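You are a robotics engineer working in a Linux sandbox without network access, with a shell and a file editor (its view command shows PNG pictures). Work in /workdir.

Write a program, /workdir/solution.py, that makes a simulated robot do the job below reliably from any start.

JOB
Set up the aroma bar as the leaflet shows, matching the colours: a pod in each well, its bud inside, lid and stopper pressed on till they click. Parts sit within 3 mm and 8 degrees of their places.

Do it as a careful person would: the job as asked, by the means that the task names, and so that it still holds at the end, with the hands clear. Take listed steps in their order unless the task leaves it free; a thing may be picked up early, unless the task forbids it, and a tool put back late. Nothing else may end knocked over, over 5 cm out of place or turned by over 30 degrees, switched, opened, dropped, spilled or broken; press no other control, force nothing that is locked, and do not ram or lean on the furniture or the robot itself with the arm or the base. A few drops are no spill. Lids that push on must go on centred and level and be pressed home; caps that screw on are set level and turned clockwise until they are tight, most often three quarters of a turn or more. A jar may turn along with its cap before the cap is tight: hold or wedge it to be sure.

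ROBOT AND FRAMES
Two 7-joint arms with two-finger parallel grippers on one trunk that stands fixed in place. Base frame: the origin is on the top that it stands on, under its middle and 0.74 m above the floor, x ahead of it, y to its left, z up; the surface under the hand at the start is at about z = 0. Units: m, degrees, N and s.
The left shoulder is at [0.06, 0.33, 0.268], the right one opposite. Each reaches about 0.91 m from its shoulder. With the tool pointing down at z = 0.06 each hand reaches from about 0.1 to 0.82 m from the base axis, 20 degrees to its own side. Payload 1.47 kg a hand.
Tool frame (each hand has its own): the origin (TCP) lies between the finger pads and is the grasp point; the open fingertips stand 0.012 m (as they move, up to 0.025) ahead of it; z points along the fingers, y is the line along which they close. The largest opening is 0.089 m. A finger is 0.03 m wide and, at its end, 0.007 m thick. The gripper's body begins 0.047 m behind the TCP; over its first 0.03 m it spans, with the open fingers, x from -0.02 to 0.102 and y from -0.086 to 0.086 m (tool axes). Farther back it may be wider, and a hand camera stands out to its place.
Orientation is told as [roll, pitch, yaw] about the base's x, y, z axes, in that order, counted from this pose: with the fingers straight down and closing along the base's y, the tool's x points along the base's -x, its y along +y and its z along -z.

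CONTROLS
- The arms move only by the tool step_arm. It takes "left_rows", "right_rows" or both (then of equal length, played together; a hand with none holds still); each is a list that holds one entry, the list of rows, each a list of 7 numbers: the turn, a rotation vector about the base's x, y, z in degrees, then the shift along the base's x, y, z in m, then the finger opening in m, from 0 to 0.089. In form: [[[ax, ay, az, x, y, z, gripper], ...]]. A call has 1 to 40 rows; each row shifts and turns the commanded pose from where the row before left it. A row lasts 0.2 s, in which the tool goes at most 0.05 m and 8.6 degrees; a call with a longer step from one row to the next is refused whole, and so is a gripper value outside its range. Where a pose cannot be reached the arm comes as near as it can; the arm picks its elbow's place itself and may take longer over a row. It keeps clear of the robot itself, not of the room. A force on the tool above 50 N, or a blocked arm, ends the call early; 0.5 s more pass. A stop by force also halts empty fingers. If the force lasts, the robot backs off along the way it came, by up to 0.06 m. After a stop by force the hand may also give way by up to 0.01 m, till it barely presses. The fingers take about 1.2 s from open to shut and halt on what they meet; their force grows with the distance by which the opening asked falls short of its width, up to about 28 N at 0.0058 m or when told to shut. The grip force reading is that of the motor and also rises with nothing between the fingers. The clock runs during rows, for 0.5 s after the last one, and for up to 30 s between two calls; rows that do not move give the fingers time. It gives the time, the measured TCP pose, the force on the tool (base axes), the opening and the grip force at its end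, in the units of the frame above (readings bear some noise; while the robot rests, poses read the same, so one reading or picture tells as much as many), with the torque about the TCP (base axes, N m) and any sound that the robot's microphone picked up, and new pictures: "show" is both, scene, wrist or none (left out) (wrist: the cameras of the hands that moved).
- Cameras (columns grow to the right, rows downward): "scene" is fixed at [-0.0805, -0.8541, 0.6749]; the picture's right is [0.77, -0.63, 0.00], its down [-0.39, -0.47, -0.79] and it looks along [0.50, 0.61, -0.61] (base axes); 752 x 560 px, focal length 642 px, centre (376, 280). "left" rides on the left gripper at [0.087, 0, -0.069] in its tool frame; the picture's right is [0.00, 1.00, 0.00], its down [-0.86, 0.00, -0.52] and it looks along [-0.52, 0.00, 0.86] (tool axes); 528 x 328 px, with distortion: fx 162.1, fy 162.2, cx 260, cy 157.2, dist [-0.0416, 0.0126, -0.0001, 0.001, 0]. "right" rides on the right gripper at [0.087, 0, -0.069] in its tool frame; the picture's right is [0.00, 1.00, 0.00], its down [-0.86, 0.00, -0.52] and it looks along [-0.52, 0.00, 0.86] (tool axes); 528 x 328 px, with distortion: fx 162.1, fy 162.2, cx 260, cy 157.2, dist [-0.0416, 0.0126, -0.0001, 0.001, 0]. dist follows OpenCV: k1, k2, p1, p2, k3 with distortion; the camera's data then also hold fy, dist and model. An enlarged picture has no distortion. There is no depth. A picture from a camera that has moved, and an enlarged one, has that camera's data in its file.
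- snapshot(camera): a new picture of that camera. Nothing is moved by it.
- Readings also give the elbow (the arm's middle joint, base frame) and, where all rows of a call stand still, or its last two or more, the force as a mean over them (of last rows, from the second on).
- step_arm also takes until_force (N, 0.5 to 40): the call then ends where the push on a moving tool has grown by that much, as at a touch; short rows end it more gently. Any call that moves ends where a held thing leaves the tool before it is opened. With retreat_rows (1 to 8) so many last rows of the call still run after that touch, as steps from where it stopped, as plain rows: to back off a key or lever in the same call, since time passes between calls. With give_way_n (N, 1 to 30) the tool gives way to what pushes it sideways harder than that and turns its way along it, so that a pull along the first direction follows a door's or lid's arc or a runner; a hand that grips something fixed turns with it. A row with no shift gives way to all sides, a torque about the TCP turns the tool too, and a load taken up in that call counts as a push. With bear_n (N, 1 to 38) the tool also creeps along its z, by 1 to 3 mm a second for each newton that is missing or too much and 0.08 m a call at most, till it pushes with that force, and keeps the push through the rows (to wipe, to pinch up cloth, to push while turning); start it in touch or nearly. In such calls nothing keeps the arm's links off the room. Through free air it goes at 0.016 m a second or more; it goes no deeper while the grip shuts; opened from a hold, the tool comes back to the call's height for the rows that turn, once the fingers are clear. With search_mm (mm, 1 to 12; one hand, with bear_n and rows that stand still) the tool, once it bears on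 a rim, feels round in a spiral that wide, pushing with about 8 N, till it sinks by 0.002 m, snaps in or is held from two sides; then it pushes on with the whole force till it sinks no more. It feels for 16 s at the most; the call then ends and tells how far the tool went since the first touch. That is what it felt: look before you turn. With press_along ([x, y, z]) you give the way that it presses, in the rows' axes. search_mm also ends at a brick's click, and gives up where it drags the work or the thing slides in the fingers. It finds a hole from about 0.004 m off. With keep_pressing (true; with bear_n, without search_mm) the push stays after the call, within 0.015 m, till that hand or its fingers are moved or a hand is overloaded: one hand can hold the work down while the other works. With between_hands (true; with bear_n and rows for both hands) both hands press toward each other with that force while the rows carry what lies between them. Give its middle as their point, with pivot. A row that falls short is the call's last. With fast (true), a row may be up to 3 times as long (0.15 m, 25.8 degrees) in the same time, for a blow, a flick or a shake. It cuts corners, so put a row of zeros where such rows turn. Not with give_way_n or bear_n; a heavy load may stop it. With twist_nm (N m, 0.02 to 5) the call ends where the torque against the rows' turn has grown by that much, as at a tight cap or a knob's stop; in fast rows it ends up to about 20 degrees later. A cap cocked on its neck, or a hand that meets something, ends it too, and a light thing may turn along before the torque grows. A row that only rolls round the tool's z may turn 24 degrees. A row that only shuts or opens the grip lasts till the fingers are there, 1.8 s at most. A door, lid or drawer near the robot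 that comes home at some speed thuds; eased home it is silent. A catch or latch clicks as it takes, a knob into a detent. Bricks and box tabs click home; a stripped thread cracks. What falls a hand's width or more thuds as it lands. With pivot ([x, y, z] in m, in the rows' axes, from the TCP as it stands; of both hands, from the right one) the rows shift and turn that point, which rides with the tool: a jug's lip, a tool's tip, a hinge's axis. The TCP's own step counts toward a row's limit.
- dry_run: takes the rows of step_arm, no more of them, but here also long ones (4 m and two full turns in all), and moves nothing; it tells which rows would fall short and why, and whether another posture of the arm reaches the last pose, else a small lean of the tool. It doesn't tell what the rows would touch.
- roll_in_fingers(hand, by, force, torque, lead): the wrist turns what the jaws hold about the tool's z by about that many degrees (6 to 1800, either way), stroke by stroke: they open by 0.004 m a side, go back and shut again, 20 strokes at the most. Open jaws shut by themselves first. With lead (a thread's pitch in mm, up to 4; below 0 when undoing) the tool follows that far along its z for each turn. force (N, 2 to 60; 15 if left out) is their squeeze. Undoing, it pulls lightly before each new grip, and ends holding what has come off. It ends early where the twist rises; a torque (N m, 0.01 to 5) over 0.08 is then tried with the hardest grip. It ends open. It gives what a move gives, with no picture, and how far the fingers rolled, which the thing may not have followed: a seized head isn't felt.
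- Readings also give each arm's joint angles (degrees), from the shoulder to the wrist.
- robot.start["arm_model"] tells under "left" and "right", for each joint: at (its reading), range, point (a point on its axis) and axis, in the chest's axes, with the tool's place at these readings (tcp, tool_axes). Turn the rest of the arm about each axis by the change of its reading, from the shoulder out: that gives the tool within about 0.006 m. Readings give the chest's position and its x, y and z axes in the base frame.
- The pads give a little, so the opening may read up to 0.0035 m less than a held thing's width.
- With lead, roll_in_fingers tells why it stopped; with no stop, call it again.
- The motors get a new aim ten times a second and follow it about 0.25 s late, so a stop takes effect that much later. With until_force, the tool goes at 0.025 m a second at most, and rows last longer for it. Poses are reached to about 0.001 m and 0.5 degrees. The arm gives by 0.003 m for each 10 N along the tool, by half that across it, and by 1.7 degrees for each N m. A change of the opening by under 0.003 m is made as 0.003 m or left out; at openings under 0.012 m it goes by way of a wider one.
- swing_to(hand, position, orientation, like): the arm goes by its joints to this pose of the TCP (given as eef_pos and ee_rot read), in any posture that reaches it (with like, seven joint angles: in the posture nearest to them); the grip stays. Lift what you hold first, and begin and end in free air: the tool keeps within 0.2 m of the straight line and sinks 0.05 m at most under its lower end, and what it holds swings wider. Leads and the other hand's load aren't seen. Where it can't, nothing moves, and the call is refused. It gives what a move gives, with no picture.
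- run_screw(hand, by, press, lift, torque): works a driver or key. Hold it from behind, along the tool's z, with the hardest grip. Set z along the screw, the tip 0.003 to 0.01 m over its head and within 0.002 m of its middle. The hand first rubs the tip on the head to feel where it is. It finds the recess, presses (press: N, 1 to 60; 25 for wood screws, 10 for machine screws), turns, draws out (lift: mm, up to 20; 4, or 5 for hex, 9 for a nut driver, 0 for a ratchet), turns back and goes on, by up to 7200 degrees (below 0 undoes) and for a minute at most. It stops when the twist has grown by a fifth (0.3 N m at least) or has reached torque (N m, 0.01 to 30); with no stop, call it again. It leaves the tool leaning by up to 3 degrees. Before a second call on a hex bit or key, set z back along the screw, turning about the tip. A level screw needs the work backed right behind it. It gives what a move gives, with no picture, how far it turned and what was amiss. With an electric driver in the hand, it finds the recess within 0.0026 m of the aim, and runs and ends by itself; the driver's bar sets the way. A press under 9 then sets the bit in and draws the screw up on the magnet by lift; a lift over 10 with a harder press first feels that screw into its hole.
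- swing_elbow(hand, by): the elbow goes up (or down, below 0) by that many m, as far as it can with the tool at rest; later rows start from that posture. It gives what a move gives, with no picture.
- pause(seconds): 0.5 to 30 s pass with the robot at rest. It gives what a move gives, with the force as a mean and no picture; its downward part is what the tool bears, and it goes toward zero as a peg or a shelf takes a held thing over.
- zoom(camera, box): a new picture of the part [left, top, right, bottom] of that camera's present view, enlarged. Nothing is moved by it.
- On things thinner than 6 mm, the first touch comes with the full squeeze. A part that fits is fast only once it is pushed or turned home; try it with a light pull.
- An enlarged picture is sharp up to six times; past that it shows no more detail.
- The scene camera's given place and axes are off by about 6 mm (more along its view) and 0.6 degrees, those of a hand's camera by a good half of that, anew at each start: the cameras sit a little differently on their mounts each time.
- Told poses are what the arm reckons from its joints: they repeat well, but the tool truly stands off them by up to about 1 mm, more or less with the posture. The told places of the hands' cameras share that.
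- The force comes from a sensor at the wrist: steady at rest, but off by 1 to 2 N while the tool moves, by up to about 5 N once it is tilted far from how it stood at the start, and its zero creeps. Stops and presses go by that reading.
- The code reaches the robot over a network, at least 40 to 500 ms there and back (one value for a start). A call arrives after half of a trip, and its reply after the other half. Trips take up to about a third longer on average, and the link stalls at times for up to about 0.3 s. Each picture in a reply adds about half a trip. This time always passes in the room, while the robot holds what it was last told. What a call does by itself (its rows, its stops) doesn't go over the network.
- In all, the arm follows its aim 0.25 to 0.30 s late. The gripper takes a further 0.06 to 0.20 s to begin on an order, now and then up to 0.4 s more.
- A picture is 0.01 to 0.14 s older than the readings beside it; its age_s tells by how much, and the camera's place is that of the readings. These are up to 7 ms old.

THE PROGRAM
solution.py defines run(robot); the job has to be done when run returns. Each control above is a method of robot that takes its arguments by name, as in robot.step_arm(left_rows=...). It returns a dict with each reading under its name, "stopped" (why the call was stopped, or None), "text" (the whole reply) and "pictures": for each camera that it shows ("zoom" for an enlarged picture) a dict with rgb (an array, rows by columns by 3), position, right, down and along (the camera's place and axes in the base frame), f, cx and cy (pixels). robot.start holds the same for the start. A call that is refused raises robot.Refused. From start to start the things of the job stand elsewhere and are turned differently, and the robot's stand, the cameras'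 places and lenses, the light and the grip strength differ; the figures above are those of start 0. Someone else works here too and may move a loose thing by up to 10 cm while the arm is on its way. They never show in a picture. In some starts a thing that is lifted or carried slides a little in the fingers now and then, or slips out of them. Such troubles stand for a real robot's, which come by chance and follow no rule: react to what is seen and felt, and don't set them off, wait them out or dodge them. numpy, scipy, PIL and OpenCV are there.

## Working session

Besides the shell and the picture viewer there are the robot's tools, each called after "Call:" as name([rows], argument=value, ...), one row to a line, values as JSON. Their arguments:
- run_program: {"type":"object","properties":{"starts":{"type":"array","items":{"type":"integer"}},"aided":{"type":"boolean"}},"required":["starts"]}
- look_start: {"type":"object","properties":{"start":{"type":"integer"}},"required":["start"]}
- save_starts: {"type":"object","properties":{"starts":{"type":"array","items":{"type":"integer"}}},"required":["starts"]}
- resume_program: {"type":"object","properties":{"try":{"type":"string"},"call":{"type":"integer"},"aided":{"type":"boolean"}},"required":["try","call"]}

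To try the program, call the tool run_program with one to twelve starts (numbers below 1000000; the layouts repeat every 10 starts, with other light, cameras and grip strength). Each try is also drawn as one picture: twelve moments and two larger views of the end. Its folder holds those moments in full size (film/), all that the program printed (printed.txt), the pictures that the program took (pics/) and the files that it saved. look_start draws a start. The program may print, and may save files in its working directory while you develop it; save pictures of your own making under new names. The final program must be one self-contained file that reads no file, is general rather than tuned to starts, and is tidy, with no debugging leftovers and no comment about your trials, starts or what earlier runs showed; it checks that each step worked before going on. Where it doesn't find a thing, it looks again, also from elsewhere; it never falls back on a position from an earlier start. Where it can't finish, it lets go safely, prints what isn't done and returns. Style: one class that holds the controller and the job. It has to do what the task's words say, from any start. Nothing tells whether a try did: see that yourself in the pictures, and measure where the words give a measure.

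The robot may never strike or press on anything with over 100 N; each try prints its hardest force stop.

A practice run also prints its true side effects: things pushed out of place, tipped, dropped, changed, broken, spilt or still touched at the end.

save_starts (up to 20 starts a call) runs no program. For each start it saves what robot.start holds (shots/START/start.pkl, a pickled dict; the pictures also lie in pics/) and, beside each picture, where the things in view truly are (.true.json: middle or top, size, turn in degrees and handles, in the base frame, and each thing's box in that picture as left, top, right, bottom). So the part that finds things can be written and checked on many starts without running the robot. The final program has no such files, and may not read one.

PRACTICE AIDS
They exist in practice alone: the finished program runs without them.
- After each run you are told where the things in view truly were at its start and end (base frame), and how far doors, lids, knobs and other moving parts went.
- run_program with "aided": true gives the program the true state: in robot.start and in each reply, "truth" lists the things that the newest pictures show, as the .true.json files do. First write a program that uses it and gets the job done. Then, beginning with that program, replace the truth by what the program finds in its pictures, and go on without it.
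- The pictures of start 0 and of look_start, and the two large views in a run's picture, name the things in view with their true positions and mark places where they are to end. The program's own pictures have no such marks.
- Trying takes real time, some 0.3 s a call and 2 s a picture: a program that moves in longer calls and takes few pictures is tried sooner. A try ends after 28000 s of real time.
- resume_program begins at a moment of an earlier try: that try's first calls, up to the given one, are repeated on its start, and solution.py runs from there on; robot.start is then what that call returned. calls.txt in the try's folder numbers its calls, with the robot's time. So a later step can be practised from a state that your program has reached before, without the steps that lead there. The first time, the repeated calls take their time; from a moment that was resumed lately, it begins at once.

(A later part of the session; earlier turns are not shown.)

```bash
cd /workdir && sed -n 420,1100p core.py
```

```text
                0.05 + np.linalg.norm((b[0] - a[0]) * [1, 1, 2]) for a, b in zip(way, way[1:])))

        for route in routes():
            legs = []
            for a, b in zip(route, route[1:]):
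                legs.append(self.leg(a, b))
                if not legs[-1]:
                    break
            else:
                for stop in sum(legs, []):
                    self.swing(*stop)
                return
        raise RuntimeError("there is no clear way for the arm")

    def outward_pose(self, bearing, reach, pitch=0.0):
        """A high pose of the working hand, camera outward; bearings count toward the arm's own side."""
        bearing *= HANDS[self.hand]
        tcp = self.arms[self.hand].point[0] * [1, 1, 0] + self.turn(UP, bearing) @ [reach, 0, HIGH]
        return tcp, self.tool_frame(bearing + 180, pitch)

    def park(self):
        self.travel(*self.outward_pose(70, 0.42))

    def use(self, hand):
        """Makes this the working hand, once the other is out of its way."""
        if self.hand not in (None, hand):
            self.park()
        self.hand = hand

    # ---------------------------------------------------------------- pictures

    @staticmethod
    def picture_axes(picture):
        return np.column_stack([picture["right"], picture["down"], picture["along"]])

    def look(self, point=None, radius=None):
        """An enlarged picture of the surroundings of a point, or of all that lies ahead of the fingers."""
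        lens = self.lenses[self.hand]
        if point is None:
            half = lens.size / 3
            middle = np.array([lens.size[0] / 2, 0])
        else:
            tcp, frame = self.tool_pose(self.hand)
            local = lens.axes.T @ (frame.T @ (point - tcp) - lens.place)
            flat = local[:2] / local[2]
            spread = flat @ flat
            middle = lens.middle + lens.f * flat * (1 + lens.radial[0] * spread + lens.radial[1] * spread ** 2)
            half = lens.size * min(lens.f * radius * np.sqrt(1 + spread) / local[2] / lens.size[1], 0.5)
        middle = np.clip(middle, half, lens.size - half)
        box = np.round(np.r_[middle - half, middle + half]).astype(int).tolist()
        return self.view_of(self.hand, self.robot.zoom(camera=self.hand, box=box)["pictures"]["zoom"])

    def view_of(self, hand, picture):
        rgb = cv2.GaussianBlur(np.asarray(picture["rgb"], np.float32) / 255, (0, 0), 0.7)
        return Record(hand=hand, place=np.array(picture["position"]), axes=self.picture_axes(picture),
                      f=picture["f"], middle=np.array([picture["cx"], picture["cy"]]) - 0.5,
                      size=np.array(rgb.shape[1::-1]), hsv=cv2.cvtColor(rgb, cv2.COLOR_RGB2HSV), layers={})

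    def layer(self, view, name):
        """How much each pixel has of a colour, of whiteness or of fine detail."""
        if name not in view.layers:
            hue, saturation, value = cv2.split(view.hsv)
            if name == "white":
                layer = np.log(value * (1 - saturation) + 0.05)
            elif name == "detail":
                layer = cv2.morphologyEx(np.log(value + 0.1), cv2.MORPH_GRADIENT, np.ones((3, 3), np.uint8))
            else:
                middle, width = HUES[name]
                off = np.abs((hue - middle + 180) % 360 - 180)
                layer = np.clip(3 * (1 - off / width), 0, 1) * saturation * value / (value + 0.06)
            view.layers[name] = layer.astype(np.float32)
        return view.layers[name]

    def camera(self, view):
        """Place and axes of the camera that took a view, its mounting error allowed for."""
        error = self.mount_error[view.hand]
        return view.place + view.axes @ error[:3], view.axes @ cv2.Rodrigues(error[3:])[0]

    def project(self, view, points):
        """Pixels of points, and whether each lies in the picture."""
        place, axes = self.camera(view)
        local = (points - place) @ axes
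        pixels = view.middle + view.f * local[..., :2] / np.maximum(local[..., 2:], 0.01)
        return pixels, (local[..., 2] > 0.01) & ((pixels >= 0) & (pixels <= view.size - 1)).all(-1)

    def sample(self, view, name, points):
        """A layer's values at points of the room; NaN outside the picture."""
        pixels, seen = self.project(view, points)
        index = np.rint(pixels * seen[..., None]).astype(np.int32)
        return np.where(seen, self.layer(view, name)[index[..., 1], index[..., 0]], np.nan)

    # ---------------------------------------------------------------- fitting outlines

    def pieces(self, part, from_above=True):
        """Convex coloured pieces (layer, points, 1) and holes (layer, points, -1) of a part or the plinth."""
        if part is None:
            corners = np.array([(x, y, 0) for x, y in product((-1, 1), repeat=2)]) * [*LABEL_HALF, 0]
            return [(colour, corners + [x, LABEL_Y, PLINTH_TOP], 1) for colour, x in WELLS.items()]
        pieces = [(part.layer, self.rings(profile), 1) for profile in part.shape.outline]
        if part.kind == "lid":
            window = self.rings([(LID_WINDOW, part.shape.half if from_above else LID_UNDERSIDE)])
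            pieces.append((part.layer, window, -1))
        return pieces

    def outlines(self, view, part, centre, frame):
        """For each piece: its layer, the corners of its outline in the room and in the picture, its sign."""
        found = []
        for name, points, sign in self.pieces(part, (view.place - centre) @ frame[:, 2] > 0):
            points = points @ frame.T + centre
            pixels = self.project(view, points)[0].astype(np.float32)
            hull = cv2.convexHull(pixels, returnPoints=False)[:, 0]
            found.append((name, points[hull], pixels[hull], sign))
        return found

    def edges(self, view, part, centre, frame, span):
        """Looks across the expected outline, up to span either way, for where the colour ends.

        Gives the outline's points, the direction in the room that moves each across the outline,
        how far along that the edge was seen, and how clear the edge is (0 to 1).
        """
        place, axes = self.camera(view)
        outlines = self.outlines(view, part, centre, frame)
        found = []
        for name, corners, pixels, sign in outlines:
            sides = np.roll(pixels, -1, 0) - pixels
            run = np.r_[0, np.cumsum(np.linalg.norm(sides, axis=1) + 1e-6)]
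            scale = view.f / max((corners.mean(0) - place) @ axes[:, 2], 0.02)
            count = int(np.clip(run[-1] / scale / 0.0015, 12, 72))
            at = np.interp((np.arange(count) + 0.5) / count * run[-1], run, np.arange(len(run)))
            side, share = at.astype(int), at[:, None] % 1
            points = corners[side] * (1 - share) + np.roll(corners, -1, 0)[side] * share
            normals = sign * self.unit(sides[side] @ [[0, -1], [1, 0]])
            spots, seen = self.project(view, points)
            for other_name, _, other, other_sign in outlines:
                if other is not pixels and other_name == name and sign > 0 and other_sign > 0:
                    seen &= [cv2.pointPolygonTest(other, spot, False) < 0 for spot in spots.tolist()]
            steps = np.linspace(-1, 1, 33) * (span * scale + 2)
            grid = (spots[:, None] + steps[:, None] * normals[:, None]).astype(np.float32)
            before, after = (cv2.remap(self.layer(view, name), grid + way * normals[:, None].astype(np.float32), None,
                                       cv2.INTER_LINEAR, borderMode=cv2.BORDER_REPLICATE) for way in (-1.5, 1.5))
            drop = np.maximum(before - after, 0)
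            peak = np.argmax(drop * (1 - 0.6 * np.linspace(-1, 1, 33) ** 2), 1)
            near = drop ** 4 * (np.abs(steps - steps[peak, None]) < 2.5) + 1e-12
            offsets = (near * steps).sum(1) / near.sum(1)
            depth = (points - place) @ axes[:, 2]
            across = np.c_[normals, -(normals * (spots - view.middle)).sum(1) / view.f] @ axes.T
            clarity = np.clip((drop[np.arange(count), peak] - 0.05) / 0.1, 0, 1)
            found.append([values[seen] for values in (points, across, offsets * depth / view.f, clarity)])
        return [np.concatenate(values) for values in zip(*found)]

    def fit(self, views, part, centre, frame, slack, spans=(0.006, 0.004, 0.002, 0.0015), calibrate=False):
        """Fits the outline of a part (None: the plinth's labels) to views.

        slack is how far the pose may be off: along x, y, z (m) and about x, y, z (degrees). With
        calibrate, the working hand's camera mounting is fitted too. Gives middle, frame and, for
        each view, the share of the outline that lies on an edge.
        """
        prior = np.r_[slack[:3], np.radians(slack[3:]), [0.004] * 3, [0.008] * 3] * np.repeat([1, calibrate], 6)
        prior = 1 / np.maximum(prior, 1e-7) ** 2
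        roughness = 0.0015 if part and part.kind == "bud" else 0.0004
        moved = np.r_[np.zeros(6), self.mount_error[self.hand] if calibrate else np.zeros(6)]
        for span in spans:
            slopes, misses, clarities, limits = [], [], [], []
            for view in views:
                place, axes = self.camera(view)
                points, across, miss, clarity = self.edges(view, part, centre, frame, span)
                slopes.append(np.c_[across, np.cross(points - centre, across),
                                    -across @ axes, -np.cross(points - place, across) @ axes])
                misses.append(miss)
                clarities.append(clarity)
                limits.append(roughness + 0.7 * np.linalg.norm(centre - place) / view.f)
            slope, miss, clarity = np.vstack(slopes), np.concatenate(misses), np.concatenate(clarities)
            step = np.zeros(12)
            for width in (span, span / 2, span / 4):
                weight = clarity / (1 + ((miss - slope @ step) / max(width, roughness)) ** 2) ** 2 / 0.001 ** 2
                step = np.linalg.solve(slope.T * weight @ slope + np.diag(prior),
                                       slope.T @ (weight * miss) - prior * moved)
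            moved += step
            centre, frame = centre + step[:3], cv2.Rodrigues(step[3:6])[0] @ frame
            if calibrate:
                self.mount_error[self.hand] = moved[6:].copy()
        shares = [np.sum(clarity * np.exp(-0.5 * ((miss - slope @ step) / limit) ** 2)) / max(len(miss), 20)
                  for slope, miss, clarity, limit in zip(slopes, misses, clarities, limits)]
        return centre, frame, np.array(shares)

    def overlap(self, view, part, centre, frame):
        """How well a part's colour fills its outline and stays out of the surroundings (0 to 1)."""
        outlines = self.outlines(view, part, centre, frame)
        rim = int(np.clip(0.005 * view.f / np.linalg.norm(centre - view.place), 3, 40))
        pixels = np.vstack([outline[2] for outline in outlines])
        low = np.clip(pixels.min(0) - rim, 0, view.size).astype(int)
        high = np.clip(pixels.max(0) + rim + 1, 0, view.size).astype(int)
        if (high - low).min() < 3:
            return 0.0
        drawn, around = np.zeros((2, *(high - low)[::-1]), np.uint8)
        area = 0.0
        for _, _, corners, sign in outlines:
            polygon = [np.rint((corners - low) * 8).astype(np.int32)]
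            cv2.fillPoly(drawn, polygon, int(sign > 0), shift=3)
            cv2.fillPoly(around, polygon, 1, shift=3)
            cv2.polylines(around, polygon, True, 1, 2 * rim, shift=3)
            area += sign * cv2.contourArea(corners)
        coloured = self.layer(view, part.layer)[low[1]:high[1], low[0]:high[0]] > 0.2
        both = np.sum(drawn & coloured)
        return both / (max(drawn.sum(), 0.75 * area, 1) + np.sum(around & coloured) - both)

    # ---------------------------------------------------------------- finding things

    def probes(self, name, inset):
        """Pairs of points on a flat thing, as (layer, points where it is high, points where it is low)."""
        def border(x, y, z=0.0):
            long, short = np.linspace(-0.85, 0.85, 6), (-0.6, 0.0, 0.6)
            spots = [(t, s) for s in (-1, 1) for t in long] + [(s, t) for s in (-1, 1) for t in short]
            return np.c_[np.array(spots) * [x, y], np.full(len(spots), z)], np.c_[np.trunc(spots), np.zeros(len(spots))]

        if name == "plinth":
            pairs = []
            for colour, x in WELLS.items():
                label, out = border(*LABEL_HALF)
                label, out = label[::2] + [x, LABEL_Y, PLINTH_TOP], out[::2]
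                well = [self.rings([(radius, PLINTH_TOP)], 4) @ self.turn(UP, 45) + [x, WELL_Y, 0]
                        for radius in (0.018, 0.045)]
                pairs.append((colour, np.vstack([label - 0.003 * out, well[0]]), np.vstack([label + 0.004 * out, well[1]])))
            return pairs
        if name == "leaflet":
            lean = self.turn([1, 0, 0], 90 - LEAFLET_LEAN)
            edge, out = border(LEAFLET_HALF, LEAFLET_FACE / 2)
            edge, out = (edge + [0, LEAFLET_FACE / 2, 0]) @ lean.T, out @ lean.T
            return [("white", edge - inset * out, edge + inset * out)]
        x, y, z = SLABS[name]
        edge, out = border(x, y, 2 * z)
        if name == "dish":
            return [("detail", edge - 0.002 * out, edge + 0.012 * out)]
        return [("wood", edge - inset * out, edge + (inset + 0.004) * out)]

    def find_flat(self, name, views, spots, yaws):
        """The pose (x, y, yaw) of the plinth, dish, block or leaflet that fits best, and its score."""
        def scores(poses, inset):
            frames, total, seen = self.turn(UP, poses[:, 2]).transpose(0, 2, 1), 0.0, 0.0
            origins = (poses * [1, 1, 0])[:, None]
            pairs = self.probes(name, inset)
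            for layer, high, low in pairs:
                high, low = high @ frames + origins, low @ frames + origins
                for view in views:
                    contrast = np.clip((self.sample(view, layer, high) - self.sample(view, layer, low)) / 0.3, -1, 1)
                    total = total + np.nansum(contrast, 1) / contrast.shape[1] / len(pairs)
                    seen = seen + np.isfinite(contrast).mean(1) / len(pairs)
            return total / (seen + 0.15 * len(views))

        poses = np.array([(x, y, yaw) for (x, y), yaw in product(spots, yaws)])
        rough = np.concatenate([scores(chunk, 0.02) for chunk in np.array_split(poses, len(poses) // 4000 + 1)])
        poses = poses[np.argsort(-rough)[:24]]
        moves = np.array(list(product((0, -1, 1), repeat=3))) * [1, 1, 350]
        for step in (0.012, 0.008, 0.006, 0.004, 0.003, 0.002, 0.001):
            trials = poses[:, None] + moves * step
            score = scores(trials.reshape(-1, 3), max(1.3 * step, 0.005)).reshape(len(poses), -1)
            poses = trials[np.arange(len(poses)), score.argmax(1)]
        return poses[score.max(1).argmax()], score.max()

    @staticmethod
    def grid(middle, half, step):
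        """Spots (x, y) in a rectangle."""
< truncated lines 263-406 >
...se
        for name, yaws, least in (("leaflet", np.arange(-200, 21, 8), 0.2), ("block", np.arange(0, 180, 20), 0.25)):
            pose, score = self.find_flat(name, views, everywhere, yaws)
            if score > least:
                self.flats[name] = pose
        for part in self.parts:
            if not part.placed:
                part.pose = self.find_part(part, views)
        buds = [part.pose.centre for part in self.parts if part.kind == "bud" and part.pose and not part.placed]
        near = self.flats.get("dish", np.median(buds, 0) if buds else None)
        if near is not None:
            pose, score = self.find_flat("dish", views, self.grid(near, 0.1, 0.008), np.arange(0, 180, 6))
            if score > 0.2:
                self.flats["dish"] = pose
        self.clutter = []
        for colour in WELLS:
            for blob in self.blobs(views, colour, 0.04, 0.13, 0.03):
                if blob.votes > 1.3 and self.distance(blob.centre, self.solids()) > 0.03:
                    self.clutter.append(blob.centre[:2])
        if self.table is None:
            known = [part.pose.centre[:2] for part in self.parts if part.pose]
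            known += [pose[:2] for pose in self.flats.values()] + [arm.point[0, :2] for arm in self.arms.values()]
            self.table = cv2.convexHull(np.array(known, np.float32))

    def viewpoints(self, hand, point, angles, height, yaws=YAWS, part=None):
        """The cheapest poses, all turned alike, that show a point at these angles off the tool's axis."""
        lens, choices = self.lenses[hand], []
        for pitch in (0, 15, -15, 30, -30):
            frames = self.tool_frame(yaws, pitch)
            low = self.lifted(np.tile(point, (len(yaws), 1)), frames, self.hand_balls(FULL_OPENING), height)
            stages, hidden = [], 0.0
            for angle in angles:
                sight = frames @ self.turn([0, 1, 0], -np.clip(angle + pitch, 0, 50)) @ UP
                rise = low[:, 2] + (frames @ lens.place)[:, 2] - point[2]
                cameras = point + sight * (rise / sight[:, 2])[:, None]
                stages.append((cameras - frames @ lens.place, frames, FULL_OPENING, None))
                line = point - sight[:, None] * np.linspace(0.02, 0.14, 13)[:, None]
                gap = self.distance(line, self.solids(part) + self.robot_solids()).min(1)
                hidden = hidden + np.clip(1 - gap / 0.025, 0, 1.5)
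            choices.append(self.best_choice(hand, stages, extra=hidden + abs(pitch) / 10))
            if choices[-1] and choices[-1].cost < 3:
                break
        return self.cheapest(choices)

    def calibrate(self):
        """Finds how the working hand's camera sits on its mount, from views of the plinth from all sides."""
        for _ in range(3):
            if self.hand in self.calibrated:
                return
            self.set_opening(FULL_OPENING)
            shoulder = self.arms[self.hand].point[0]
            labels = [self.on_flat("plinth", [x, LABEL_Y, PLINTH_TOP]) for x in WELLS.values()]
            outward = self.heading_of(labels[1] - shoulder) + 180
            views = []
            for turned, height in ((-120, 0.1), (-40, 0.17), (40, 0.09), (120, 0.15)):
                yaws = outward + turned + np.array([0.0, -15, 15, -30, 30])
                choices = (self.viewpoints(self.hand, labels[index], [angle], height, yaws)
                           for index, angle in product((1, 0, 2), (18, 0, 35)))
                choice = next(filter(None, choices), None)
                if choice:
                    self.travel(*choice.poses[0])
                    views.append(self.look(labels[1], 0.12))
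            if len(views) < 2:
                break
            old = self.flats["plinth"]
            pose, _ = self.find_flat("plinth", views[-1:], self.grid(old, 0.12, 0.01), old[2] + np.arange(-40, 41, 5))
            self.flats["plinth"], shares = self.fit_plinth(views, pose, calibrate=True)
            if shares.min() > 0.4:
                break
            self.mount_error[self.hand] = np.zeros(6)
        self.calibrated.add(self.hand)

    def inspect(self, part, point, hands):
        """Two close views of a point, one from above and one aslant."""
        choice = self.cheapest(self.viewpoints(hand, point, (8, 42), 0.06, part=part) for hand in hands)
        if not choice:
            return []
        self.use(choice.hand)
        self.calibrate()
        self.rise()
        if self.opening[self.hand] < FULL_OPENING:
            self.set_opening(FULL_OPENING)
        views = []
        for pose in choice.poses:
            self.travel(*pose)
            views.append(self.look(point, part.shape.radius + 0.03))
        return views

    def locate(self, part):
        """Finds a loose part's exact pose: where it was last seen, else round there, else anywhere."""
        for wider in ("around", "everywhere", None):
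            if part.pose:
                move = self.plan_to_seat(part)
                views = self.inspect(part, part.pose.centre, [move.hand] if move else HANDS)
                pose = self.find_part(part, views)
                if pose and pose.score > 0.55:
                    part.pose = pose
                    return
            if wider == "around" and part.pose:
                self.shift(self.aim[self.hand] + 0.05 * UP)
                part.pose = self.find_part(part, [self.look(part.pose.centre, 1.0)])
            elif wider == "everywhere":
                self.survey()
        raise RuntimeError("it was not found")

    # ---------------------------------------------------------------- planning grips

    def grip_spot(self, part, axis, limits, bias):
        """Where in the tool frame a part's middle is best held, or None.

        axis is the part's axis in the tool frame. Each limit is the upward direction in that frame
        and how far below the part's middle the fingertips' corners may then reach. bias moves the
        part toward one edge of the pads.
        """
        spots = self.grid(np.zeros(2), 0.025, 0.0005)
        spots = np.c_[spots[:, 0], np.zeros(len(spots)), spots[:, 1]]
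        for up, reach in limits:
            spots = spots[FINGER_HALF_WIDTH * abs(up[0]) + part.shape.radius * abs(up[1]) + spots @ up <= reach + 1e-6]
        if not len(spots):
            return None
        wall = spots[:, None] + np.linspace(*part.shape.wall, 25)[:, None] * axis
        inside = np.minimum(FINGER_HALF_WIDTH - np.abs(wall[..., 0]), np.minimum(-wall[..., 2], 0.034 + wall[..., 2]))
        hold = np.sqrt(np.clip(inside / 0.008, 0, 1)).mean(1)
        best = np.argmax(hold - (100 if bias else 3) * np.abs(spots[:, 0] - bias))
        return spots[best] + self.tip_length(2 * part.shape.radius) * UP if hold[best] > 0.15 else None

    def put_choice(self, hand, part, grips, goal, start=None, yaws=YAWS, extra=0.0):
        """The best turn about the vertical for setting a part's middle at a goal.

        grips are (tool frame, the part in that frame); all of them have to be possible there.
        """
        stages = []
        for frame, held in grips:
            frames = self.turn(UP, yaws) @ frame
            tcps = goal - frames @ held.centre
            opening = 2 * part.shape.radius + 0.01
            balls = np.vstack([self.hand_balls(opening), self.part_balls(part, held)])
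            stages += [(self.lifted(tcps, frames, balls, 0.02), frames, opening, part),
                       (tcps + 0.004 * UP, frames, opening, part)]
        return self.best_choice(hand, stages, start, extra)

    def plan_move(self, part, tilt, reach, goals):
        """The cheapest grip with which a hand can take a part and set it, with its axis at this tilt, on a goal.

        goals gives each hand's possible places for the part's middle.
        """
        pose, shape = part.pose, part.shape
        change = tilt - self.tilt_of(pose.axis)
        heading = self.heading_of(pose.axis)
        on_end = abs(pose.axis[2]) > (0.95 if abs(change) < 20 else 0.998)
        yaws = heading + (YAWS if on_end else np.array([0.0, 180.0]))
        if abs(change) < 20:
            pitches = (0, 10, -10, 20, -20, 30, -30)
        else:
            pitches = [side * share * abs(change) for share in (0.39, 0.33, 0.45) for side in (-1, 1)]
        best = None
        for (rank, pitch), bias, play in product(enumerate(pitches), (0, 0.008, -0.008), (0.016, 0.008)):
            base = (rank + 1) // 2 * 1.2 + 2.0 * bool(bias) + 2.0 * (play < 0.01)
            if best and base + 1.0 > best.cost:
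                continue
            set_down = self.tool_frame(yaws, pitch)
            if on_end and abs(change) >= 20:
                frames = self.tool_frame(yaws, pitch - np.sign(pitch) * abs(change))
            else:
                frames = self.turn(self.frame_of(pose.axis)[:, 1], -change) @ set_down
            axis = frames[0].T @ pose.axis
            limits = [(frame[2], self.rest_height(part, pose.axis) - 0.0025) for frame in frames]
            spot = self.grip_spot(part, axis, limits + [(set_down[0][2], reach)], bias)
            if spot is None:
                continue
            opening = 2 * shape.radius + play + 0.003 * (part.kind == "bud")
            tcps = pose.centre - frames @ spot
            balls = np.vstack([self.hand_balls(opening), self.part_balls(part, Record(centre=spot, axis=axis))])
            stages = [(self.lifted(tcps, frames, balls, 0.04), frames, opening, part),
                      (tcps + 0.025 * UP, frames, opening, part), (tcps, frames, opening, part)]
            for hand in goals:
                take = self.best_choice(hand, stages, extra=base)
                if not take:
                    continue
                take.opening, take.set_down = opening, set_down[take.index]
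                take.held = Record(part=part, centre=spot, axis=frames[take.index].T @ pose.axis)
                take.next_grip = self.righting_grip(part, take.set_down @ take.held.axis)
                for goal in goals[hand]:
                    put = self.put_choice(hand, part, [(take.set_down, take.held)] + take.next_grip, goal, take.joints)
                    if put:
                        take.goal, take.cost = goal, take.cost + put.cost
                        best = self.cheapest([best, take])
                        break
        return best

    def righting_grip(self, part, axis):
        """The grip (in a list) that will stand a part up from its side; none if it is not to lie so."""
        if part.shape.tilt or abs(axis[2]) > 0.7:
            return []
        frame = self.tool_frame(self.heading_of(axis), 55)
        return [(frame, Record(centre=self.tip_length(2 * part.shape.radius) * UP - 0.006 * frame[2], axis=frame.T @ axis))]

    def release_point(self, part):
        """Where a part's middle is when it is let go; the fingers do not fit into a pod."""
        centre = self.seat_of(part).centre
        if part.kind == "bud":
            centre[2] = POD_RIM + part.shape.reach + 0.0015
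        return centre

    def plan_to_seat(self, part):
        if abs(self.tilt_of(part.pose.axis) - part.shape.tilt) >= 20:
            return None
        return self.plan_move(part, part.shape.tilt, part.shape.reach, {hand: [self.release_point(part)] for hand in HANDS})

    def free_spots(self, part, hands):
        """A few roomy places on the table, near the part, that these hands reach with ease."""
        spots = self.grid(np.array([0.4, 0.0]), (0.4, 0.7), 0.02)
        spots = spots[[cv2.pointPolygonTest(self.table, spot, False) > 0 for spot in spots.tolist()]]
        spots = np.c_[spots, np.zeros(len(spots))]
        room = self.distance(spots + 0.005 * UP, self.solids(part) + self.robot_solids())
        cost = np.linalg.norm(spots - part.pose.centre, axis=1) - 6 * np.minimum(room, 0.11)
        for hand in hands:
            reach = np.linalg.norm((spots - self.arms[hand].point[0])[:, :2], axis=1)
            cost += 8 * np.maximum(np.abs(reach - 0.46) - 0.16, 0)
        chosen = []
        for index in np.argsort(cost):
            if room[index] > part.shape.radius + 0.02 and all(np.linalg.norm(spots[index] - s) > 0.05 for s in chosen):
                chosen.append(spots[index])
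        return chosen[:5]

    def plan_to_table(self, part):
        """A move to a free place: one that turns the part toward its right way up if possible, else a plain one."""
        now, wanted = self.tilt_of(part.pose.axis), part.shape.tilt
        if abs(now - wanted) > 115:
            wanted = 105 if part.kind == "stopper" else 90
        for tilt in dict.fromkeys((wanted, 90 * round(now / 90))):
            height = self.rest_height(part, self.turn([0, 1, 0], tilt) @ UP)
            hand_over = abs(now - part.shape.tilt) < 20
            goals = {hand: [spot + height * UP for spot in self.free_spots(part, HANDS if hand_over else [hand])]
                     for hand in HANDS}
            move = self.plan_move(part, tilt, height - 0.002, goals)
            if move:
                return move
        raise RuntimeError("no hand can get hold of it")

    # ---------------------------------------------------------------- handling parts

    def take(self, part, move):
        """Picks a part up as planned, after a last look at it."""
        self.use(move.hand)
        self.calibrate()
        hover, frame = move.poses[0]
        self.travel(hover, frame)
        seen = self.match(part, [self.look(part.pose.centre, part.shape.radius + 0.025)],
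                          part.pose.centre, part.pose.axis, (0.003, 0.003, 0, 0, 0, 0))
        if seen.score < 0.5 * part.pose.score or np.linalg.norm(seen.centre - part.pose.centre) > 0.005:
            raise RuntimeError("it is no longer where it was seen")
        self.set_opening(move.opening)
        target = move.poses[-1][0]
        above = target + (2 * self.rest_height(part, part.pose.axis)) * UP
        if self.shift(above, until_force=6) or self.shift(target, 0.002 if part.kind == "bud" else 0.004, until_force=4):
            if self.reading("eef_pos")[2] > target[2] + 0.002:
                raise RuntimeError("the fingers met something on the way down")
        if part.kind == "bud":
            self.close_gently()
        else:
            self.set_opening(2 * part.shape.radius - 0.012)
        if not self.holds(part):
            self.set_opening(move.opening)
            raise RuntimeError("the fingers closed on nothing")
        tcp, frame = self.tool_pose(self.hand)
        self.held = Record(part=part, centre=frame.T @ (part.pose.centre - tcp) * [1, 0, 1], axis=move.held.axis)
        self.shift(hover, 0.015)

    def close_gently(self):
        """Closes on a bud in small steps until it is just held; a firm grip would crush it."""
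        opening = 0.0205
        while opening > 0.012:
            self.set_opening(opening)
            force = self.reading("grip_force")
            if force > 2.0:
```

```bash
cd /workdir && cat dbg.py && cat tr.py && cat mont.py && cat geo.py && ls runs && ls runs/014_start9
```

```text
import time, pickle
TRUE={'pod':'aroma pod','bud':'sample bud','lid':'pod lid','stopper':'pod stopper','plinth':'aroma plinth','dish':'sample dish','block':'stopper block','leaflet':'leaflet'}
LOG=open('log.txt','w')
def log(*a): print(*a,file=LOG,flush=True)
print_=print
def print(*a,**k):
    print_(*a,**k)
    if not k: print_('PRINT',*a,file=LOG,flush=True)
def mm(v): return np.round(np.asarray(v)*1000,1).tolist()
class Spy:
    def __init__(s,r): s._r=r;s.start=r.start;s.Refused=r.Refused;s.truth=r.start.get('truth') or [];s.n=0;s.t=0;s.pics=[]
    def __getattr__(s,name):
        def f(**k):
            try: r=getattr(s._r,name)(**k)
            except s._r.Refused as x:
                log('REFUSED',name,k,x);raise
            s.n+=1;s.t=r.get('clock',s.t)
            if r.get('truth'): s.truth=r['truth']
            if r.get('heard'): log(f'  [{s.n}] heard',r['heard'],[r[h+'_wrist_force'] for h in HANDS])
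            if r['stopped'] and 'as was asked' not in r['stopped']: log(f'  [{s.n}] STOP',r['stopped'][:100],[(r[h+'_eef_pos'],r[h+'_width'],r[h+'_grip_force']) for h in HANDS])
            if 'out of reach' in r['text']: log(f'  [{s.n}] SHORT',[l for l in r['text'].split('\n') if 'out of reach' in l])
            if name=='zoom':
                p=dict(r['pictures']['zoom']);p['rgb']=cv2.imencode('.png',p['rgb'])[1]
                s.pics.append(dict(n=s.n,hand=k['camera'],pic=p,truth=r.get('truth'),tag=list(s.tags),mount=s.job.mount_error[k['camera']].copy(),flats=dict(s.job.flats),tool=s.job.tool_pose(k['camera']),held=s.job.held and (s.job.held.centre,s.job.held.axis)))
            return r
        return f
def tag(fn):
    def g(s,*a,**k):
        s.robot.tags.append(fn.__name__+(':'+a[0].name if a and hasattr(a[0],'name') else ''))
        try: return fn(s,*a,**k)
        finally: s.robot.tags.pop()
    return g
class Dbg(AromaBar):
    def tr(s,kind,c):
        t=[x for x in s.robot.truth if x['name']==TRUE[kind]]
        return min(t,key=lambda x:np.linalg.norm(np.array(x['centre'])[:2]-c[:2])) if t else None
    def cmp(s,part,p):
        if not p: return 'None'
        t=s.tr(part.kind,p.centre)
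        return f"{mm(p.centre)} tilt {s.tilt_of(p.axis):.0f} hd {s.heading_of(p.axis):.0f} sc {getattr(p,'score',0):.2f}"+(f" | err {mm(p.centre-t['centre'])} true tilt {t['tilt']} yaw {t['yaw']}" if t else '')
    def L(s,*a): log(f'[{s.robot.n} {s.robot.t:.0f}s]',*a)
    @tag
    def survey(s,*a,**k):
        t=time.process_time();super().survey(*a,**k);s.L('survey cpu %.1f'%(time.process_time()-t),{k:np.round(v,3).tolist() for k,v in s.flats.items()},np.round(s.clutter,2).tolist())
        for p in s.parts:
            if not p.placed: log('    sv',p.name,s.cmp(p,p.pose))
    @tag
    def calibrate(s):
        if s.hand in s.calibrated: return
        super().calibrate();m=s.mount_error[s.hand];s.L('calib',s.hand,mm(m[:3]),np.degrees(m[3:]).round(2))
    def fit_plinth(s,*a,**k):
        p,sh=super().fit_plinth(*a,**k);t=s.tr('plinth',p);s.L('  plinth',mm(p[:2]),round(p[2],2),sh.round(2),t and (t['centre'],t['yaw']));return p,sh
    @tag
    def track_plinth(s,*a,**k): return super().track_plinth(*a,**k)
    @tag
    def locate(s,p,*a,**k):
        r=super().locate(p,*a,**k);s.L('locate',p.name,s.cmp(p,p.pose));return r
    def find_part(s,p,v,*a,**k):
        r=super().find_part(p,v,*a,**k)
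        if len(v)<5 and (not r or r.score<0.6 or len(v)<2): s.L('  find',p.name,len(v),s.cmp(p,r))
        return r
    @tag
    def take(s,p,m):
        s.L('  take',m.hand,'cost %.1f'%m.cost,'tilt %.0f -> %.0f'%(s.tilt_of(-m.poses[0][1][:,2]),s.tilt_of(-m.set_down[:,2])),'spot',mm(m.held.centre),'goal',mm(m.goal),m.joints.round().tolist())
        super().take(p,m);s.L('  held',mm(s.held.centre),s.inhand(),'cmd',s.opening[s.hand],s.reading('width'),s.reading('grip_force'))
    def inhand(s):
        tcp,fr=s.tool_pose(s.hand);t=s.tr(s.held.part.kind,tcp)
        return t and ('true',mm(fr.T@(t['centre']-tcp)),t['tilt'])
    @tag
    def check_grip(s,*a,**k):
        r=super().check_grip(*a,**k)
        if r is not None and hasattr(r,'centre'): s.L('  grip',mm(r.centre),r.axis.round(2),round(r.score,2),s.inhand(),s.reading('width'),s.reading('grip_force'))
        else: s.L('  grip',r,mm(s.held.centre),s.held.axis.round(2),s.inhand(),s.reading('width'),s.reading('grip_force'))
        return r
    def lower(s,t,*a,**k):
        r=super().lower(t,*a,**k);s.L('  lower',mm(s.reading('eef_pos')-t));return r
    def push(s,*a,**k):
        z=s.reading('eef_pos');r=super().push(*a,**k);s.L('  push',a[0],mm(s.reading('eef_pos')-z),'z',s.reading('eef_pos')[2],s.clicked);return r
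    @tag
    def seen_in_place(s,p,*a,**k):
        r=super().seen_in_place(p,*a,**k);q=r if hasattr(r,'centre') else p.pose
        s.L('  inplace',p.name,bool(r),q and mm(q.centre-s.seat_of(p).centre),s.cmp(p,q));return r
    @tag
    def install(s,p):
        t=time.process_time();r=super().install(p);s.L('INSTALLED' if p.placed else 'FAILED',p.name,'cpu %.1f'%(time.process_time()-t));return r
def run(robot):
    spy=Spy(robot);spy.tags=[];job=spy.job=JOB(spy)
    try: job.run()
    finally:
        pickle.dump(spy.pics,open('pics.pkl','wb'))
JOB=Dbg
import json,pickle,sys
def things(s):
    out={}
    for c in ['scene','left','right']:
        for t in json.load(open(f'shots/{s}/pics/000_{c}.true.json'))['things']:
            out[(t['name'],tuple(t['centre']))]=t
    return sorted(out.values(),key=lambda t:t['name'])
if __name__=='__main__':
  for s in map(int,sys.argv[1:]):
    d=pickle.load(open(f'shots/{s}/start.pkl','rb'))
    print('==',s,d['left_eef_pos'],d['left_ee_rot'],d['right_eef_pos'],d['right_ee_rot'],d['pictures']['scene']['position'],d['chest position'])
    print(d['left_joint angles'],d['right_joint angles'])
    for t in things(s): print('  ',t['name'],t['centre'],t['size'],t['yaw'],t['tilt'],t['foot_top_z'],{k:v for k,v in t.items() if k not in('name','centre','size','yaw','tilt','foot_top_z','box')} or '')
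import sys
from PIL import Image, ImageDraw
def mont(out,files,cols=2,scale=1.0):
    ims=[Image.open(f).convert('RGB') for f in files]
    ims=[i.resize((int(i.width*scale),int(i.height*scale)),Image.LANCZOS) for i in ims]
    w=max(i.width for i in ims);h=max(i.height for i in ims)
    rows=(len(ims)+cols-1)//cols
    im=Image.new('RGB',(w*cols,h*rows))
    for k,i in enumerate(ims):
        ImageDraw.Draw(i).text((3,i.height-12),files[k].split('/')[-1],fill=(255,0,0))
        im.paste(i,((k%cols)*w,(k//cols)*h))
    im.save(out)
if __name__=='__main__':
    mont(sys.argv[1],sys.argv[4:],int(sys.argv[2]),float(sys.argv[3]))
import numpy as np, json, pickle
from PIL import Image
def load(path):
    c=json.load(open(path.replace('.png','.json')))
    for k in ('position','right','down','along'): c[k]=np.array(c[k],float)
    c['rgb']=np.array(Image.open(path).convert('RGB'))
    return c
def ray(c,u,v):
    d=c['along']+c['right']*(u-c['cx'])/c['f']+c['down']*(v-c['cy'])/c.get('fy',c['f'])
    return d/np.linalg.norm(d)
def hit(c,u,v,z=0):
    d=ray(c,u,v); return c['position']+d*(z-c['position'][2])/d[2]
def proj(c,P):
    P=np.asarray(P,float)-c['position']
    z=P@c['along']
    return np.stack([c['cx']+c['f']*(P@c['right'])/z,c['cy']+c.get('fy',c['f'])*(P@c['down'])/z],-1)
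def tri(obs):
    A=np.zeros((3,3));b=np.zeros(3)
    for c,u,v in obs:
        d=ray(c,u,v);M=np.eye(3)-np.outer(d,d);A+=M;b+=M@c['position']
    return np.linalg.solve(A,b)
002_start8
003_start8
004_start8
005_start5
006_start9
007_start9
008_start9
009_start9
010_start9
011_start8
014_start9
calls.txt
film
film.png
log.txt
pics
pics.pkl
printed.txt
solution.py
```

```bash
cd /workdir && sed -n 680,830p core.py
```

```text
    def grid(middle, half, step):
        """Spots (x, y) in a rectangle."""
        xs, ys = (np.arange(-h, h + step / 2, step) for h in np.broadcast_to(half, 2))
        return np.array(list(product(xs, ys))) + middle[:2]

    def fit_plinth(self, views, pose, calibrate=False):
        """The plinth's pose fitted to its labels, and the share of their outlines seen in each view."""
        spans = (0.008, 0.006, 0.004, 0.003, 0.002, 0.0015)
        centre, frame, shares = self.fit(views, None, pose * [1, 1, 0], self.turn(UP, pose[2]),
                                         (0.02, 0.02, 0, 0, 0, 10), spans, calibrate)
        return np.append(centre[:2], self.heading_of(frame[:, 0])), shares

    def track_plinth(self):
        """Finds the plinth again from where the hand is, and tells how far it has moved."""
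        old = self.flats["plinth"]
        pose, shares = self.fit_plinth([self.look(self.on_flat("plinth", [0, -0.02, PLINTH_TOP]), 0.13)], old)
        if shares[0] < 0.45:
            views = [self.look(self.on_flat("plinth", [0, 0, 0]), 1.0)]
            pose, _ = self.find_flat("plinth", views, self.grid(old, 0.13, 0.01), old[2] + np.arange(-45, 46, 5))
            pose, shares = self.fit_plinth(views, pose)
            if shares[0] < 0.35:
                raise RuntimeError("the plinth is not where it was")
        self.flats["plinth"] = pose
        return np.linalg.norm(pose[:2] - old[:2]) + 0.1 * abs(np.sin(np.radians(pose[2] - old[2])))

    def blobs(self, views, layer, smallest, largest, height):
        """Places where a patch of one colour and of about this size is seen, those that most views agree on first."""
        rays = []
        for view in views:
            place, axes = self.camera(view)
            mask = (self.layer(view, layer) > 0.22).astype(np.uint8)
            for contour in cv2.findContours(mask, cv2.RETR_EXTERNAL, cv2.CHAIN_APPROX_SIMPLE)[0]:
                middle, sides, _ = cv2.minAreaRect(contour)
                way = axes @ np.append((middle - view.middle) / view.f, 1)
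                depth = (height - place[2]) / min(way[2], -0.1)
                if min(sides) > 3 and smallest < max(sides) * depth / view.f < largest:
                    rays.append((view, place, self.unit(way), place + depth * way))
        places = [ray[3] for ray in rays]
        for (view_a, a, along_a, _), (view_b, b, along_b, _) in combinations(rays, 2):
            if view_a is not view_b and along_a @ along_b < 0.98:
                s, t = np.linalg.lstsq(np.c_[along_a, -along_b], b - a, rcond=None)[0]
                on_a, on_b = a + s * along_a, b + t * along_b
                if np.linalg.norm(on_a - on_b) < 0.015 and -0.015 < on_a[2] < 0.1:
                    places.append((on_a + on_b) / 2)
        votes = [sum(np.exp(-(np.linalg.norm(np.cross(spot - place, way)) / 0.01) ** 2) for _, place, way, _ in rays)
                 for spot in places]
        found = []
        for index in np.argsort(votes)[::-1]:
            spot = places[index]
            in_reach = min(np.linalg.norm(spot[:2] - arm.point[0, :2]) for arm in self.arms.values()) < 0.9
            if in_reach and all(np.linalg.norm(spot - other.centre) > 0.015 for other in found):
                found.append(Record(centre=spot, votes=votes[index]))
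        return found

    def support_gap(self, part, centre, axis):
        """How far a part in this pose would hang over (or sink into) the nearest surface under it."""
        levels = [0.0]
        for middle, frame, half in self.solids(part):
            level = middle[2] + (half[-1] if abs(frame[2, 2]) > 0.7 else half[0])
            if self.distance(np.append(centre[:2], middle[2]), [(middle, frame, half)]) < 0:
                levels.append(level)
        return min((centre[2] - self.rest_height(part, axis) - level for level in levels), key=abs)

    def match(self, part, views, centre, axis, slack):
        """A part's pose fitted from a guess, with a score from 0 to 1."""
        views = [view for view in views if self.project(view, centre)[1]]
        if not views:
            return Record(centre=centre, axis=axis, score=0.0)
        views = sorted(views, key=lambda view: np.linalg.norm(view.place - centre))[:4]
        centre, frame, shares = self.fit(views, part, centre, self.frame_of(axis), slack)
        scores = [(share + self.overlap(view, part, centre, frame)) / 2 for view, share in zip(views, shares)]
        return Record(centre=centre, axis=frame[:, 2], score=np.mean(sorted(scores)[-2:]))

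    def settle(self, part, views, pose):
        """The pose made level and set on its support, if it is close to that and fits as well so."""
        tilt = 90 * np.round(self.tilt_of(pose.axis) / 90)
        axis = self.turn(UP, self.heading_of(pose.axis)) @ self.turn([0, 1, 0], tilt) @ UP
        gap = self.support_gap(part, pose.centre, axis)
        if abs(tilt - self.tilt_of(pose.axis)) < 25 and abs(gap) < 0.006:
            rested = self.match(part, views, pose.centre - gap * UP, axis, (0.01, 0.01, 0, 0, 0, 20))
            if rested.score > pose.score - 0.08:
                return Record(centre=rested.centre, axis=rested.axis, score=max(rested.score, pose.score))
        doubt = min(abs(self.support_gap(part, pose.centre, pose.axis)) * 15, 0.1)
        sunk = max(0, self.rest_height(part, pose.axis) - pose.centre[2] - 0.005)
        return Record(centre=pose.centre, axis=pose.axis, score=pose.score - 0.02 - doubt - 15 * sunk)

    def find_part(self, part, views):
        """The best fitting pose of a loose part in some views, whichever way up it lies; None if unseen."""
        shape = part.shape
        coloured = np.mean([shape.outline[0][0][1], shape.outline[0][-1][1]])
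        size = 2 * max(shape.radius, shape.half)
        axes = [UP, -UP, *self.turn(UP, np.arange(0, 360, 45.0))[:, :, 0]]
        if part.kind == "bud":
            axes = axes[1:6]
        found = []
        for blob in self.blobs(views, part.layer, 0.55 * size, 1.9 * size, 0.012)[:8]:
            guesses = [self.match(part, views, blob.centre - coloured * axis, axis, (0.02, 0.02, 0.02, 15, 15, 30))
                       for axis in axes]
            best = max(guess.score for guess in guesses)
            for guess in guesses:
                if guess.score > max(best - 0.12, 0.4):
                    found.append(self.settle(part, views, guess))
                    found[-1].score -= 0.1 * max(0, min(len(views), 1.5) - blob.votes)
        found = [pose for pose in found if not self.is_print(part, pose)]
        best = max(found, key=lambda pose: pose.score + self.glass_seen(part, views, pose), default=None)
        return best if best and best.score > 0.45 else None

    def glass_seen(self, part, views, pose):
        """A small bonus for detail where a pod's clear rim would be; the foot alone looks alike both ways up."""
        if part.kind != "pod":
            return 0.0
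        rim = self.rings([(0.0225, 0.024), (0.0255, 0.023)]) @ self.frame_of(pose.axis).T + pose.centre
        detail = np.concatenate([self.sample(view, "detail", rim) for view in views])
        return 0.5 * np.mean(np.minimum(np.nan_to_num(detail), 0.15))

    def is_print(self, part, pose):
        """Whether what was seen is a picture on the leaflet, or a well or label of the plinth."""
        if "leaflet" in self.flats:
            frame = self.turn(UP, self.flats["leaflet"][2])
            x, y, z = frame.T @ (pose.centre - self.on_flat("leaflet", [0, 0, 0]))
            if abs(x) < LEAFLET_HALF and z * np.tan(np.radians(LEAFLET_LEAN)) - 0.006 < y < 0.3:
                return True
        plinth = (self.on_flat("plinth", [0, 0, 0.02]), self.turn(UP, self.flats["plinth"][2]), (0.15, 0.058, 0.06))
        sunk = pose.centre[2] - self.rest_height(part, pose.axis) < 0.013
        return bool(sunk and self.distance(pose.centre, [plinth]) < -0.005)

    def survey(self):
        """Looks the whole table over from above with both hands and maps what is on it."""
        views = []
        for hand in sorted(HANDS, key=lambda hand: hand != self.hand):
            self.use(hand)
            self.rise()
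            self.set_opening(0.014)
            for bearing, reach, pitch in ((-75, 0.38, 0), (-35, 0.42, 10), (-5, 0.56, 10), (30, 0.5, 10), (70, 0.42, 0)):
                self.travel(*self.outward_pose(bearing, reach, pitch))
                views.append(self.look())
        self.map_table(views)

    def map_table(self, views):
        everywhere = self.grid(np.array([0.4, 0.0]), (0.5, 0.7), 0.025)
        middles = [blob.centre[:2] for blob in self.blobs(views, "orange", 0.03, 0.15, PLINTH_TOP)[:12]]
        spots = np.vstack([self.grid(middle, 0.04, 0.02) for middle in middles] or [everywhere])
        pose, score = self.find_flat("plinth", views, spots, np.arange(0, 360, 8))
        if score < 0.2:
            raise RuntimeError("the plinth was not found")
        self.flats["plinth"] = pose
        for name, yaws, least in (("leaflet", np.arange(-200, 21, 8), 0.2), ("block", np.arange(0, 180, 20), 0.25)):
            pose, score = self.find_flat(name, views, everywhere, yaws)
            if score > least:
                self.flats[name] = pose
        for part in self.parts:
```

```bash
cd /workdir && sed -n 1092,1250p core.py; cat runs/014_start9/log.txt
```

```text
        self.shift(hover, 0.015)

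    def close_gently(self):
        """Closes on a bud in small steps until it is just held; a firm grip would crush it."""
        opening = 0.0205
        while opening > 0.012:
            self.set_opening(opening)
            force = self.reading("grip_force")
            if force > 2.0:
                return
            if force > 0.6:
                self.set_opening(opening + 0.0035)
            opening -= 0.0012 if force > 0.6 else 0.003

    def check_grip(self):
        """Looks at the held part and allows for any slide in the fingers."""
        tcp, frame = self.tool_pose(self.hand)
        part, centre, axis = self.held.part, tcp + frame @ self.held.centre, frame @ self.held.axis
        views = [self.look(centre, max(part.shape.radius, part.shape.half) + 0.018)]
        seen = self.match(part, views, centre, axis, (0.001, 0.001, 0.003, 5, 5, 0))
        return Record(centre=frame.T @ (seen.centre - tcp), axis=frame.T @ seen.axis, score=seen.score)

    def lower(self, target):
        """Lowers the held part onto what is under it; tells how far above the target it came to rest."""
        above = target + 0.012 * UP
        if not self.shift(above, until_force=5):
            self.shift(above + (above - self.reading("eef_pos")) * [1, 1, 0])
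            stride = 0.001 if self.held.part.kind == "bud" else 0.002
            self.shift(self.aim[self.hand] - 0.018 * UP, stride, until_force=3.5)
        return self.reading("eef_pos")[2] - target[2]

    def push(self, force, rest):
        """Pushes down in small steps, giving way sideways, until a click or until the force is reached."""
        start = self.reading("eef_pos")
        for _ in range(16):
            load = self.reading("wrist_force") - rest
            if self.clicked or load[2] > force - 1 or self.reading("eef_pos")[2] < start[2] - 0.014:
                break
            step = np.append(np.clip(load[:2] * 0.00012, -0.001, 0.001), -min(0.003, (force - load[2]) * 0.0004))
            if self.shift(self.aim[self.hand] + step):
                break
        self.shift(self.reading("eef_pos"))

    def let_go(self):
        """Opens the fingers a little and lifts them clear."""
        part, (tcp, frame) = self.held.part, self.tool_pose(self.hand)
        part.pose = Record(centre=tcp + frame @ self.held.centre, axis=frame @ self.held.axis)
        self.held = None
        self.set_opening(2 * part.shape.radius + 0.012)
        self.rise(0.04)

    def set_on_table(self, part, move):
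        put = self.put_choice(self.hand, part, [(move.set_down, self.held)] + move.next_grip, move.goal)
        if not put:
            raise RuntimeError("the free place cannot be reached")
        self.travel(*put.poses[0])
        self.lower(put.poses[1][0])
        self.let_go()

    def set_in_place(self, part, move):
        """Carries the held part to the plinth, aims by a fresh look at that, and sets the part in."""
        for _ in range(4):
            yaws, extra = YAWS, 0.0
            if part.kind == "bud":
                yaws = YAWS + self.flats["plinth"][2] - self.heading_of(move.set_down @ self.held.axis)
                extra = 5.0 * (YAWS % 180 > 0)
            put = self.put_choice(self.hand, part, [(move.set_down, self.held)], self.release_point(part), None, yaws, extra)
            if not put:
                raise RuntimeError("its place cannot be reached with this grip")
            hover, frame = put.poses[0]
            self.travel(hover, frame)
            if self.track_plinth() < 0.005:
                break
        self.check_grip()
        target = self.release_point(part) - frame @ self.held.centre
        self.shift(np.append(target[:2], hover[2]))
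        rest = self.reading("wrist_force")
        self.clicked = False
        if part.kind == "bud":
            self.shift(target, 0.003, until_force=3.5)
        else:
            self.lower(target)
            self.push(10 if part.kind in CLICKING else 6, rest)
        self.let_go()

    def press_home(self, part):
        """Presses on a lid or stopper with the fingertips until it clicks."""
        opening = 0.02 if part.kind == "lid" else 0.0
        top = np.append(part.pose.centre[:2], part.shape.seat + part.shape.half)
        choices = []
        for pitch in (0, 10, -10, 20, -20, 30, -30):
            frames = self.tool_frame(YAWS, pitch)
            tcps = top - frames @ [-np.sign(pitch) * FINGER_HALF_WIDTH, 0, self.tip_length(opening)]
            stages = [(self.lifted(tcps, frames, self.hand_balls(opening), 0.02), frames, opening, part),
                      (tcps + 0.004 * UP, frames, opening, part)]
            choices.append(self.best_choice(self.hand, stages, extra=abs(pitch) / 8))
        choice = self.cheapest(choices)
        if not choice:
            raise RuntimeError("it cannot be reached for pressing")
        self.travel(*choice.poses[0])
        self.set_opening(opening)
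        rest = self.reading("wrist_force")
        self.shift(choice.poses[1][0] - 0.008 * UP, 0.003, until_force=4)
        self.push(42, rest)
        self.rise(0.02)

    def seen_in_place(self, part):
        """Looks at a part's place and tells whether it sits there, or lies ready to be pressed home."""
        views = self.inspect(part, self.seat_of(part).centre, [self.hand])
        seat = self.seat_of(part)
        if part.kind == "bud":
            pose = max((self.match(part, views, seat.centre, self.turn(UP, yaw) @ seat.axis, (0.005, 0.005, 0.003, 5, 5, 30))
                        for yaw in (0, 45, 90, 135)), key=lambda pose: pose.score)
            return pose
        pose = self.match(part, views, seat.centre, seat.axis, (0.003, 0.003, 0.003, 4, 4, 0))
        return pose

    def install(self, part):
        """Brings one part into its place, whatever it takes; tells whether that worked."""
        for _ in range(8):
            try:
                self.locate(part)
                move = self.plan_to_seat(part)
                if not move:
                    move = self.plan_to_table(part)
                    self.take(part, move)
                    self.set_on_table(part, move)
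                    continue
                self.take(part, move)
                self.set_in_place(part, move)
                part.pose = self.seen_in_place(part)
                if part.kind in CLICKING and not self.clicked:
                    self.press_home(part)
                part.placed = self.clicked or part.kind not in CLICKING
                if part.placed:
                    return
            except (RuntimeError, self.robot.Refused) as trouble:
                print(f"{part.name}: {trouble}")
                if self.held:
                    raise

    def prepare(self):
        """Lifts both hands above everything and moves the right one out of the way."""
        for self.hand in HANDS:
            self.shift(np.append(self.aim[self.hand][:2], HIGH), 0.04)
        tcp, frame = self.outward_pose(70, 0.42)
        self.swing(tcp, frame, self.postures(self.hand, tcp[None], frame[None])[0][0])
        self.hand = "left"

    def run(self):
        self.prepare()
        self.survey()
        for part in self.parts:
            self.install(part)
        self.park()


def run(robot):
    AromaBar(robot).run()
[33 43s] survey cpu 20.2 {'plinth': [0.347, -0.219, 325.2], 'leaflet': [0.515, -0.016, -47.0], 'block': [0.54, -0.185, 133.0], 'dish': [0.408, -0.049, 126.3]} [[0.12, -0.05], [0.25, 0.41], [0.31, 0.1], [0.35, 0.33], [0.37, -0.18], [0.37, -0.17], [0.19, 0.04], [0.41, -0.33]]
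    sv green pod [737.5, -398.6, 24.0] tilt 0 hd -60 sc 0.75 | err [432.5, -497.6, -0.0] true tilt 0 yaw -133.0
    sv orange pod [535.4, -318.9, 24.0] tilt 0 hd -0 sc 0.75 | err [230.4, -417.9, -0.0] true tilt 0 yaw -133.0
    sv violet pod [634.9, -336.3, 24.0] tilt 0 hd -142 sc 0.71 | err [329.9, -435.3, 0.0] true tilt 0 yaw -133.0
    sv green bud [443.6, -95.5, 10.0] tilt 90 hd 28 sc 0.80 | err [0.6, 0.5, -4.0] true tilt 0 yaw 26.0
    sv orange bud [374.4, -5.3, 17.3] tilt 122 hd 16 sc 0.74 | err [-0.6, -1.3, 3.3] true tilt 0 yaw 38.0
    sv violet bud [406.7, -49.2, 18.0] tilt 180 hd -59 sc 0.75 | err [-2.3, 0.8, 4.0] true tilt 0 yaw 50.0
    sv green lid [737.2, -399.8, 7.0] tilt 0 hd 1 sc 0.87 | err [-2.8, -1.8, -0.0] true tilt 0 yaw -9.0
    sv orange lid [536.2, -319.5, 7.0] tilt 180 hd 39 sc 0.84 | err [-1.8, -1.5, -0.0] true tilt 0 yaw -45.0
    sv violet lid [635.9, -336.3, 7.0] tilt 0 hd -53 sc 0.89 | err [-2.1, -1.3, -0.0] true tilt 0 yaw -159.0
    sv green stopper [513.8, -405.5, 10.5] tilt 0 hd -81 sc 0.88 | err [-1.2, -1.5, -0.5] true tilt 0 yaw 151.0
    sv orange stopper [444.5, -410.5, 10.5] tilt 180 hd -121 sc 0.95 | err [-1.5, 0.5, -0.5] true tilt 0 yaw -101.0
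    sv violet stopper [497.7, -207.6, 10.5] tilt 0 hd -3 sc 0.85 | err [-1.3, -0.6, -0.5] true tilt 0 yaw 160.0
[43 75s]   plinth [347.6, -217.3] -34.27 [0.99 0.99 0.99 0.99] ([0.348, -0.217, 0.014], -34.0)
[43 75s] calib right [-1.9, 1.2, -2.8] [ 0.27  0.28 -0.28]
```

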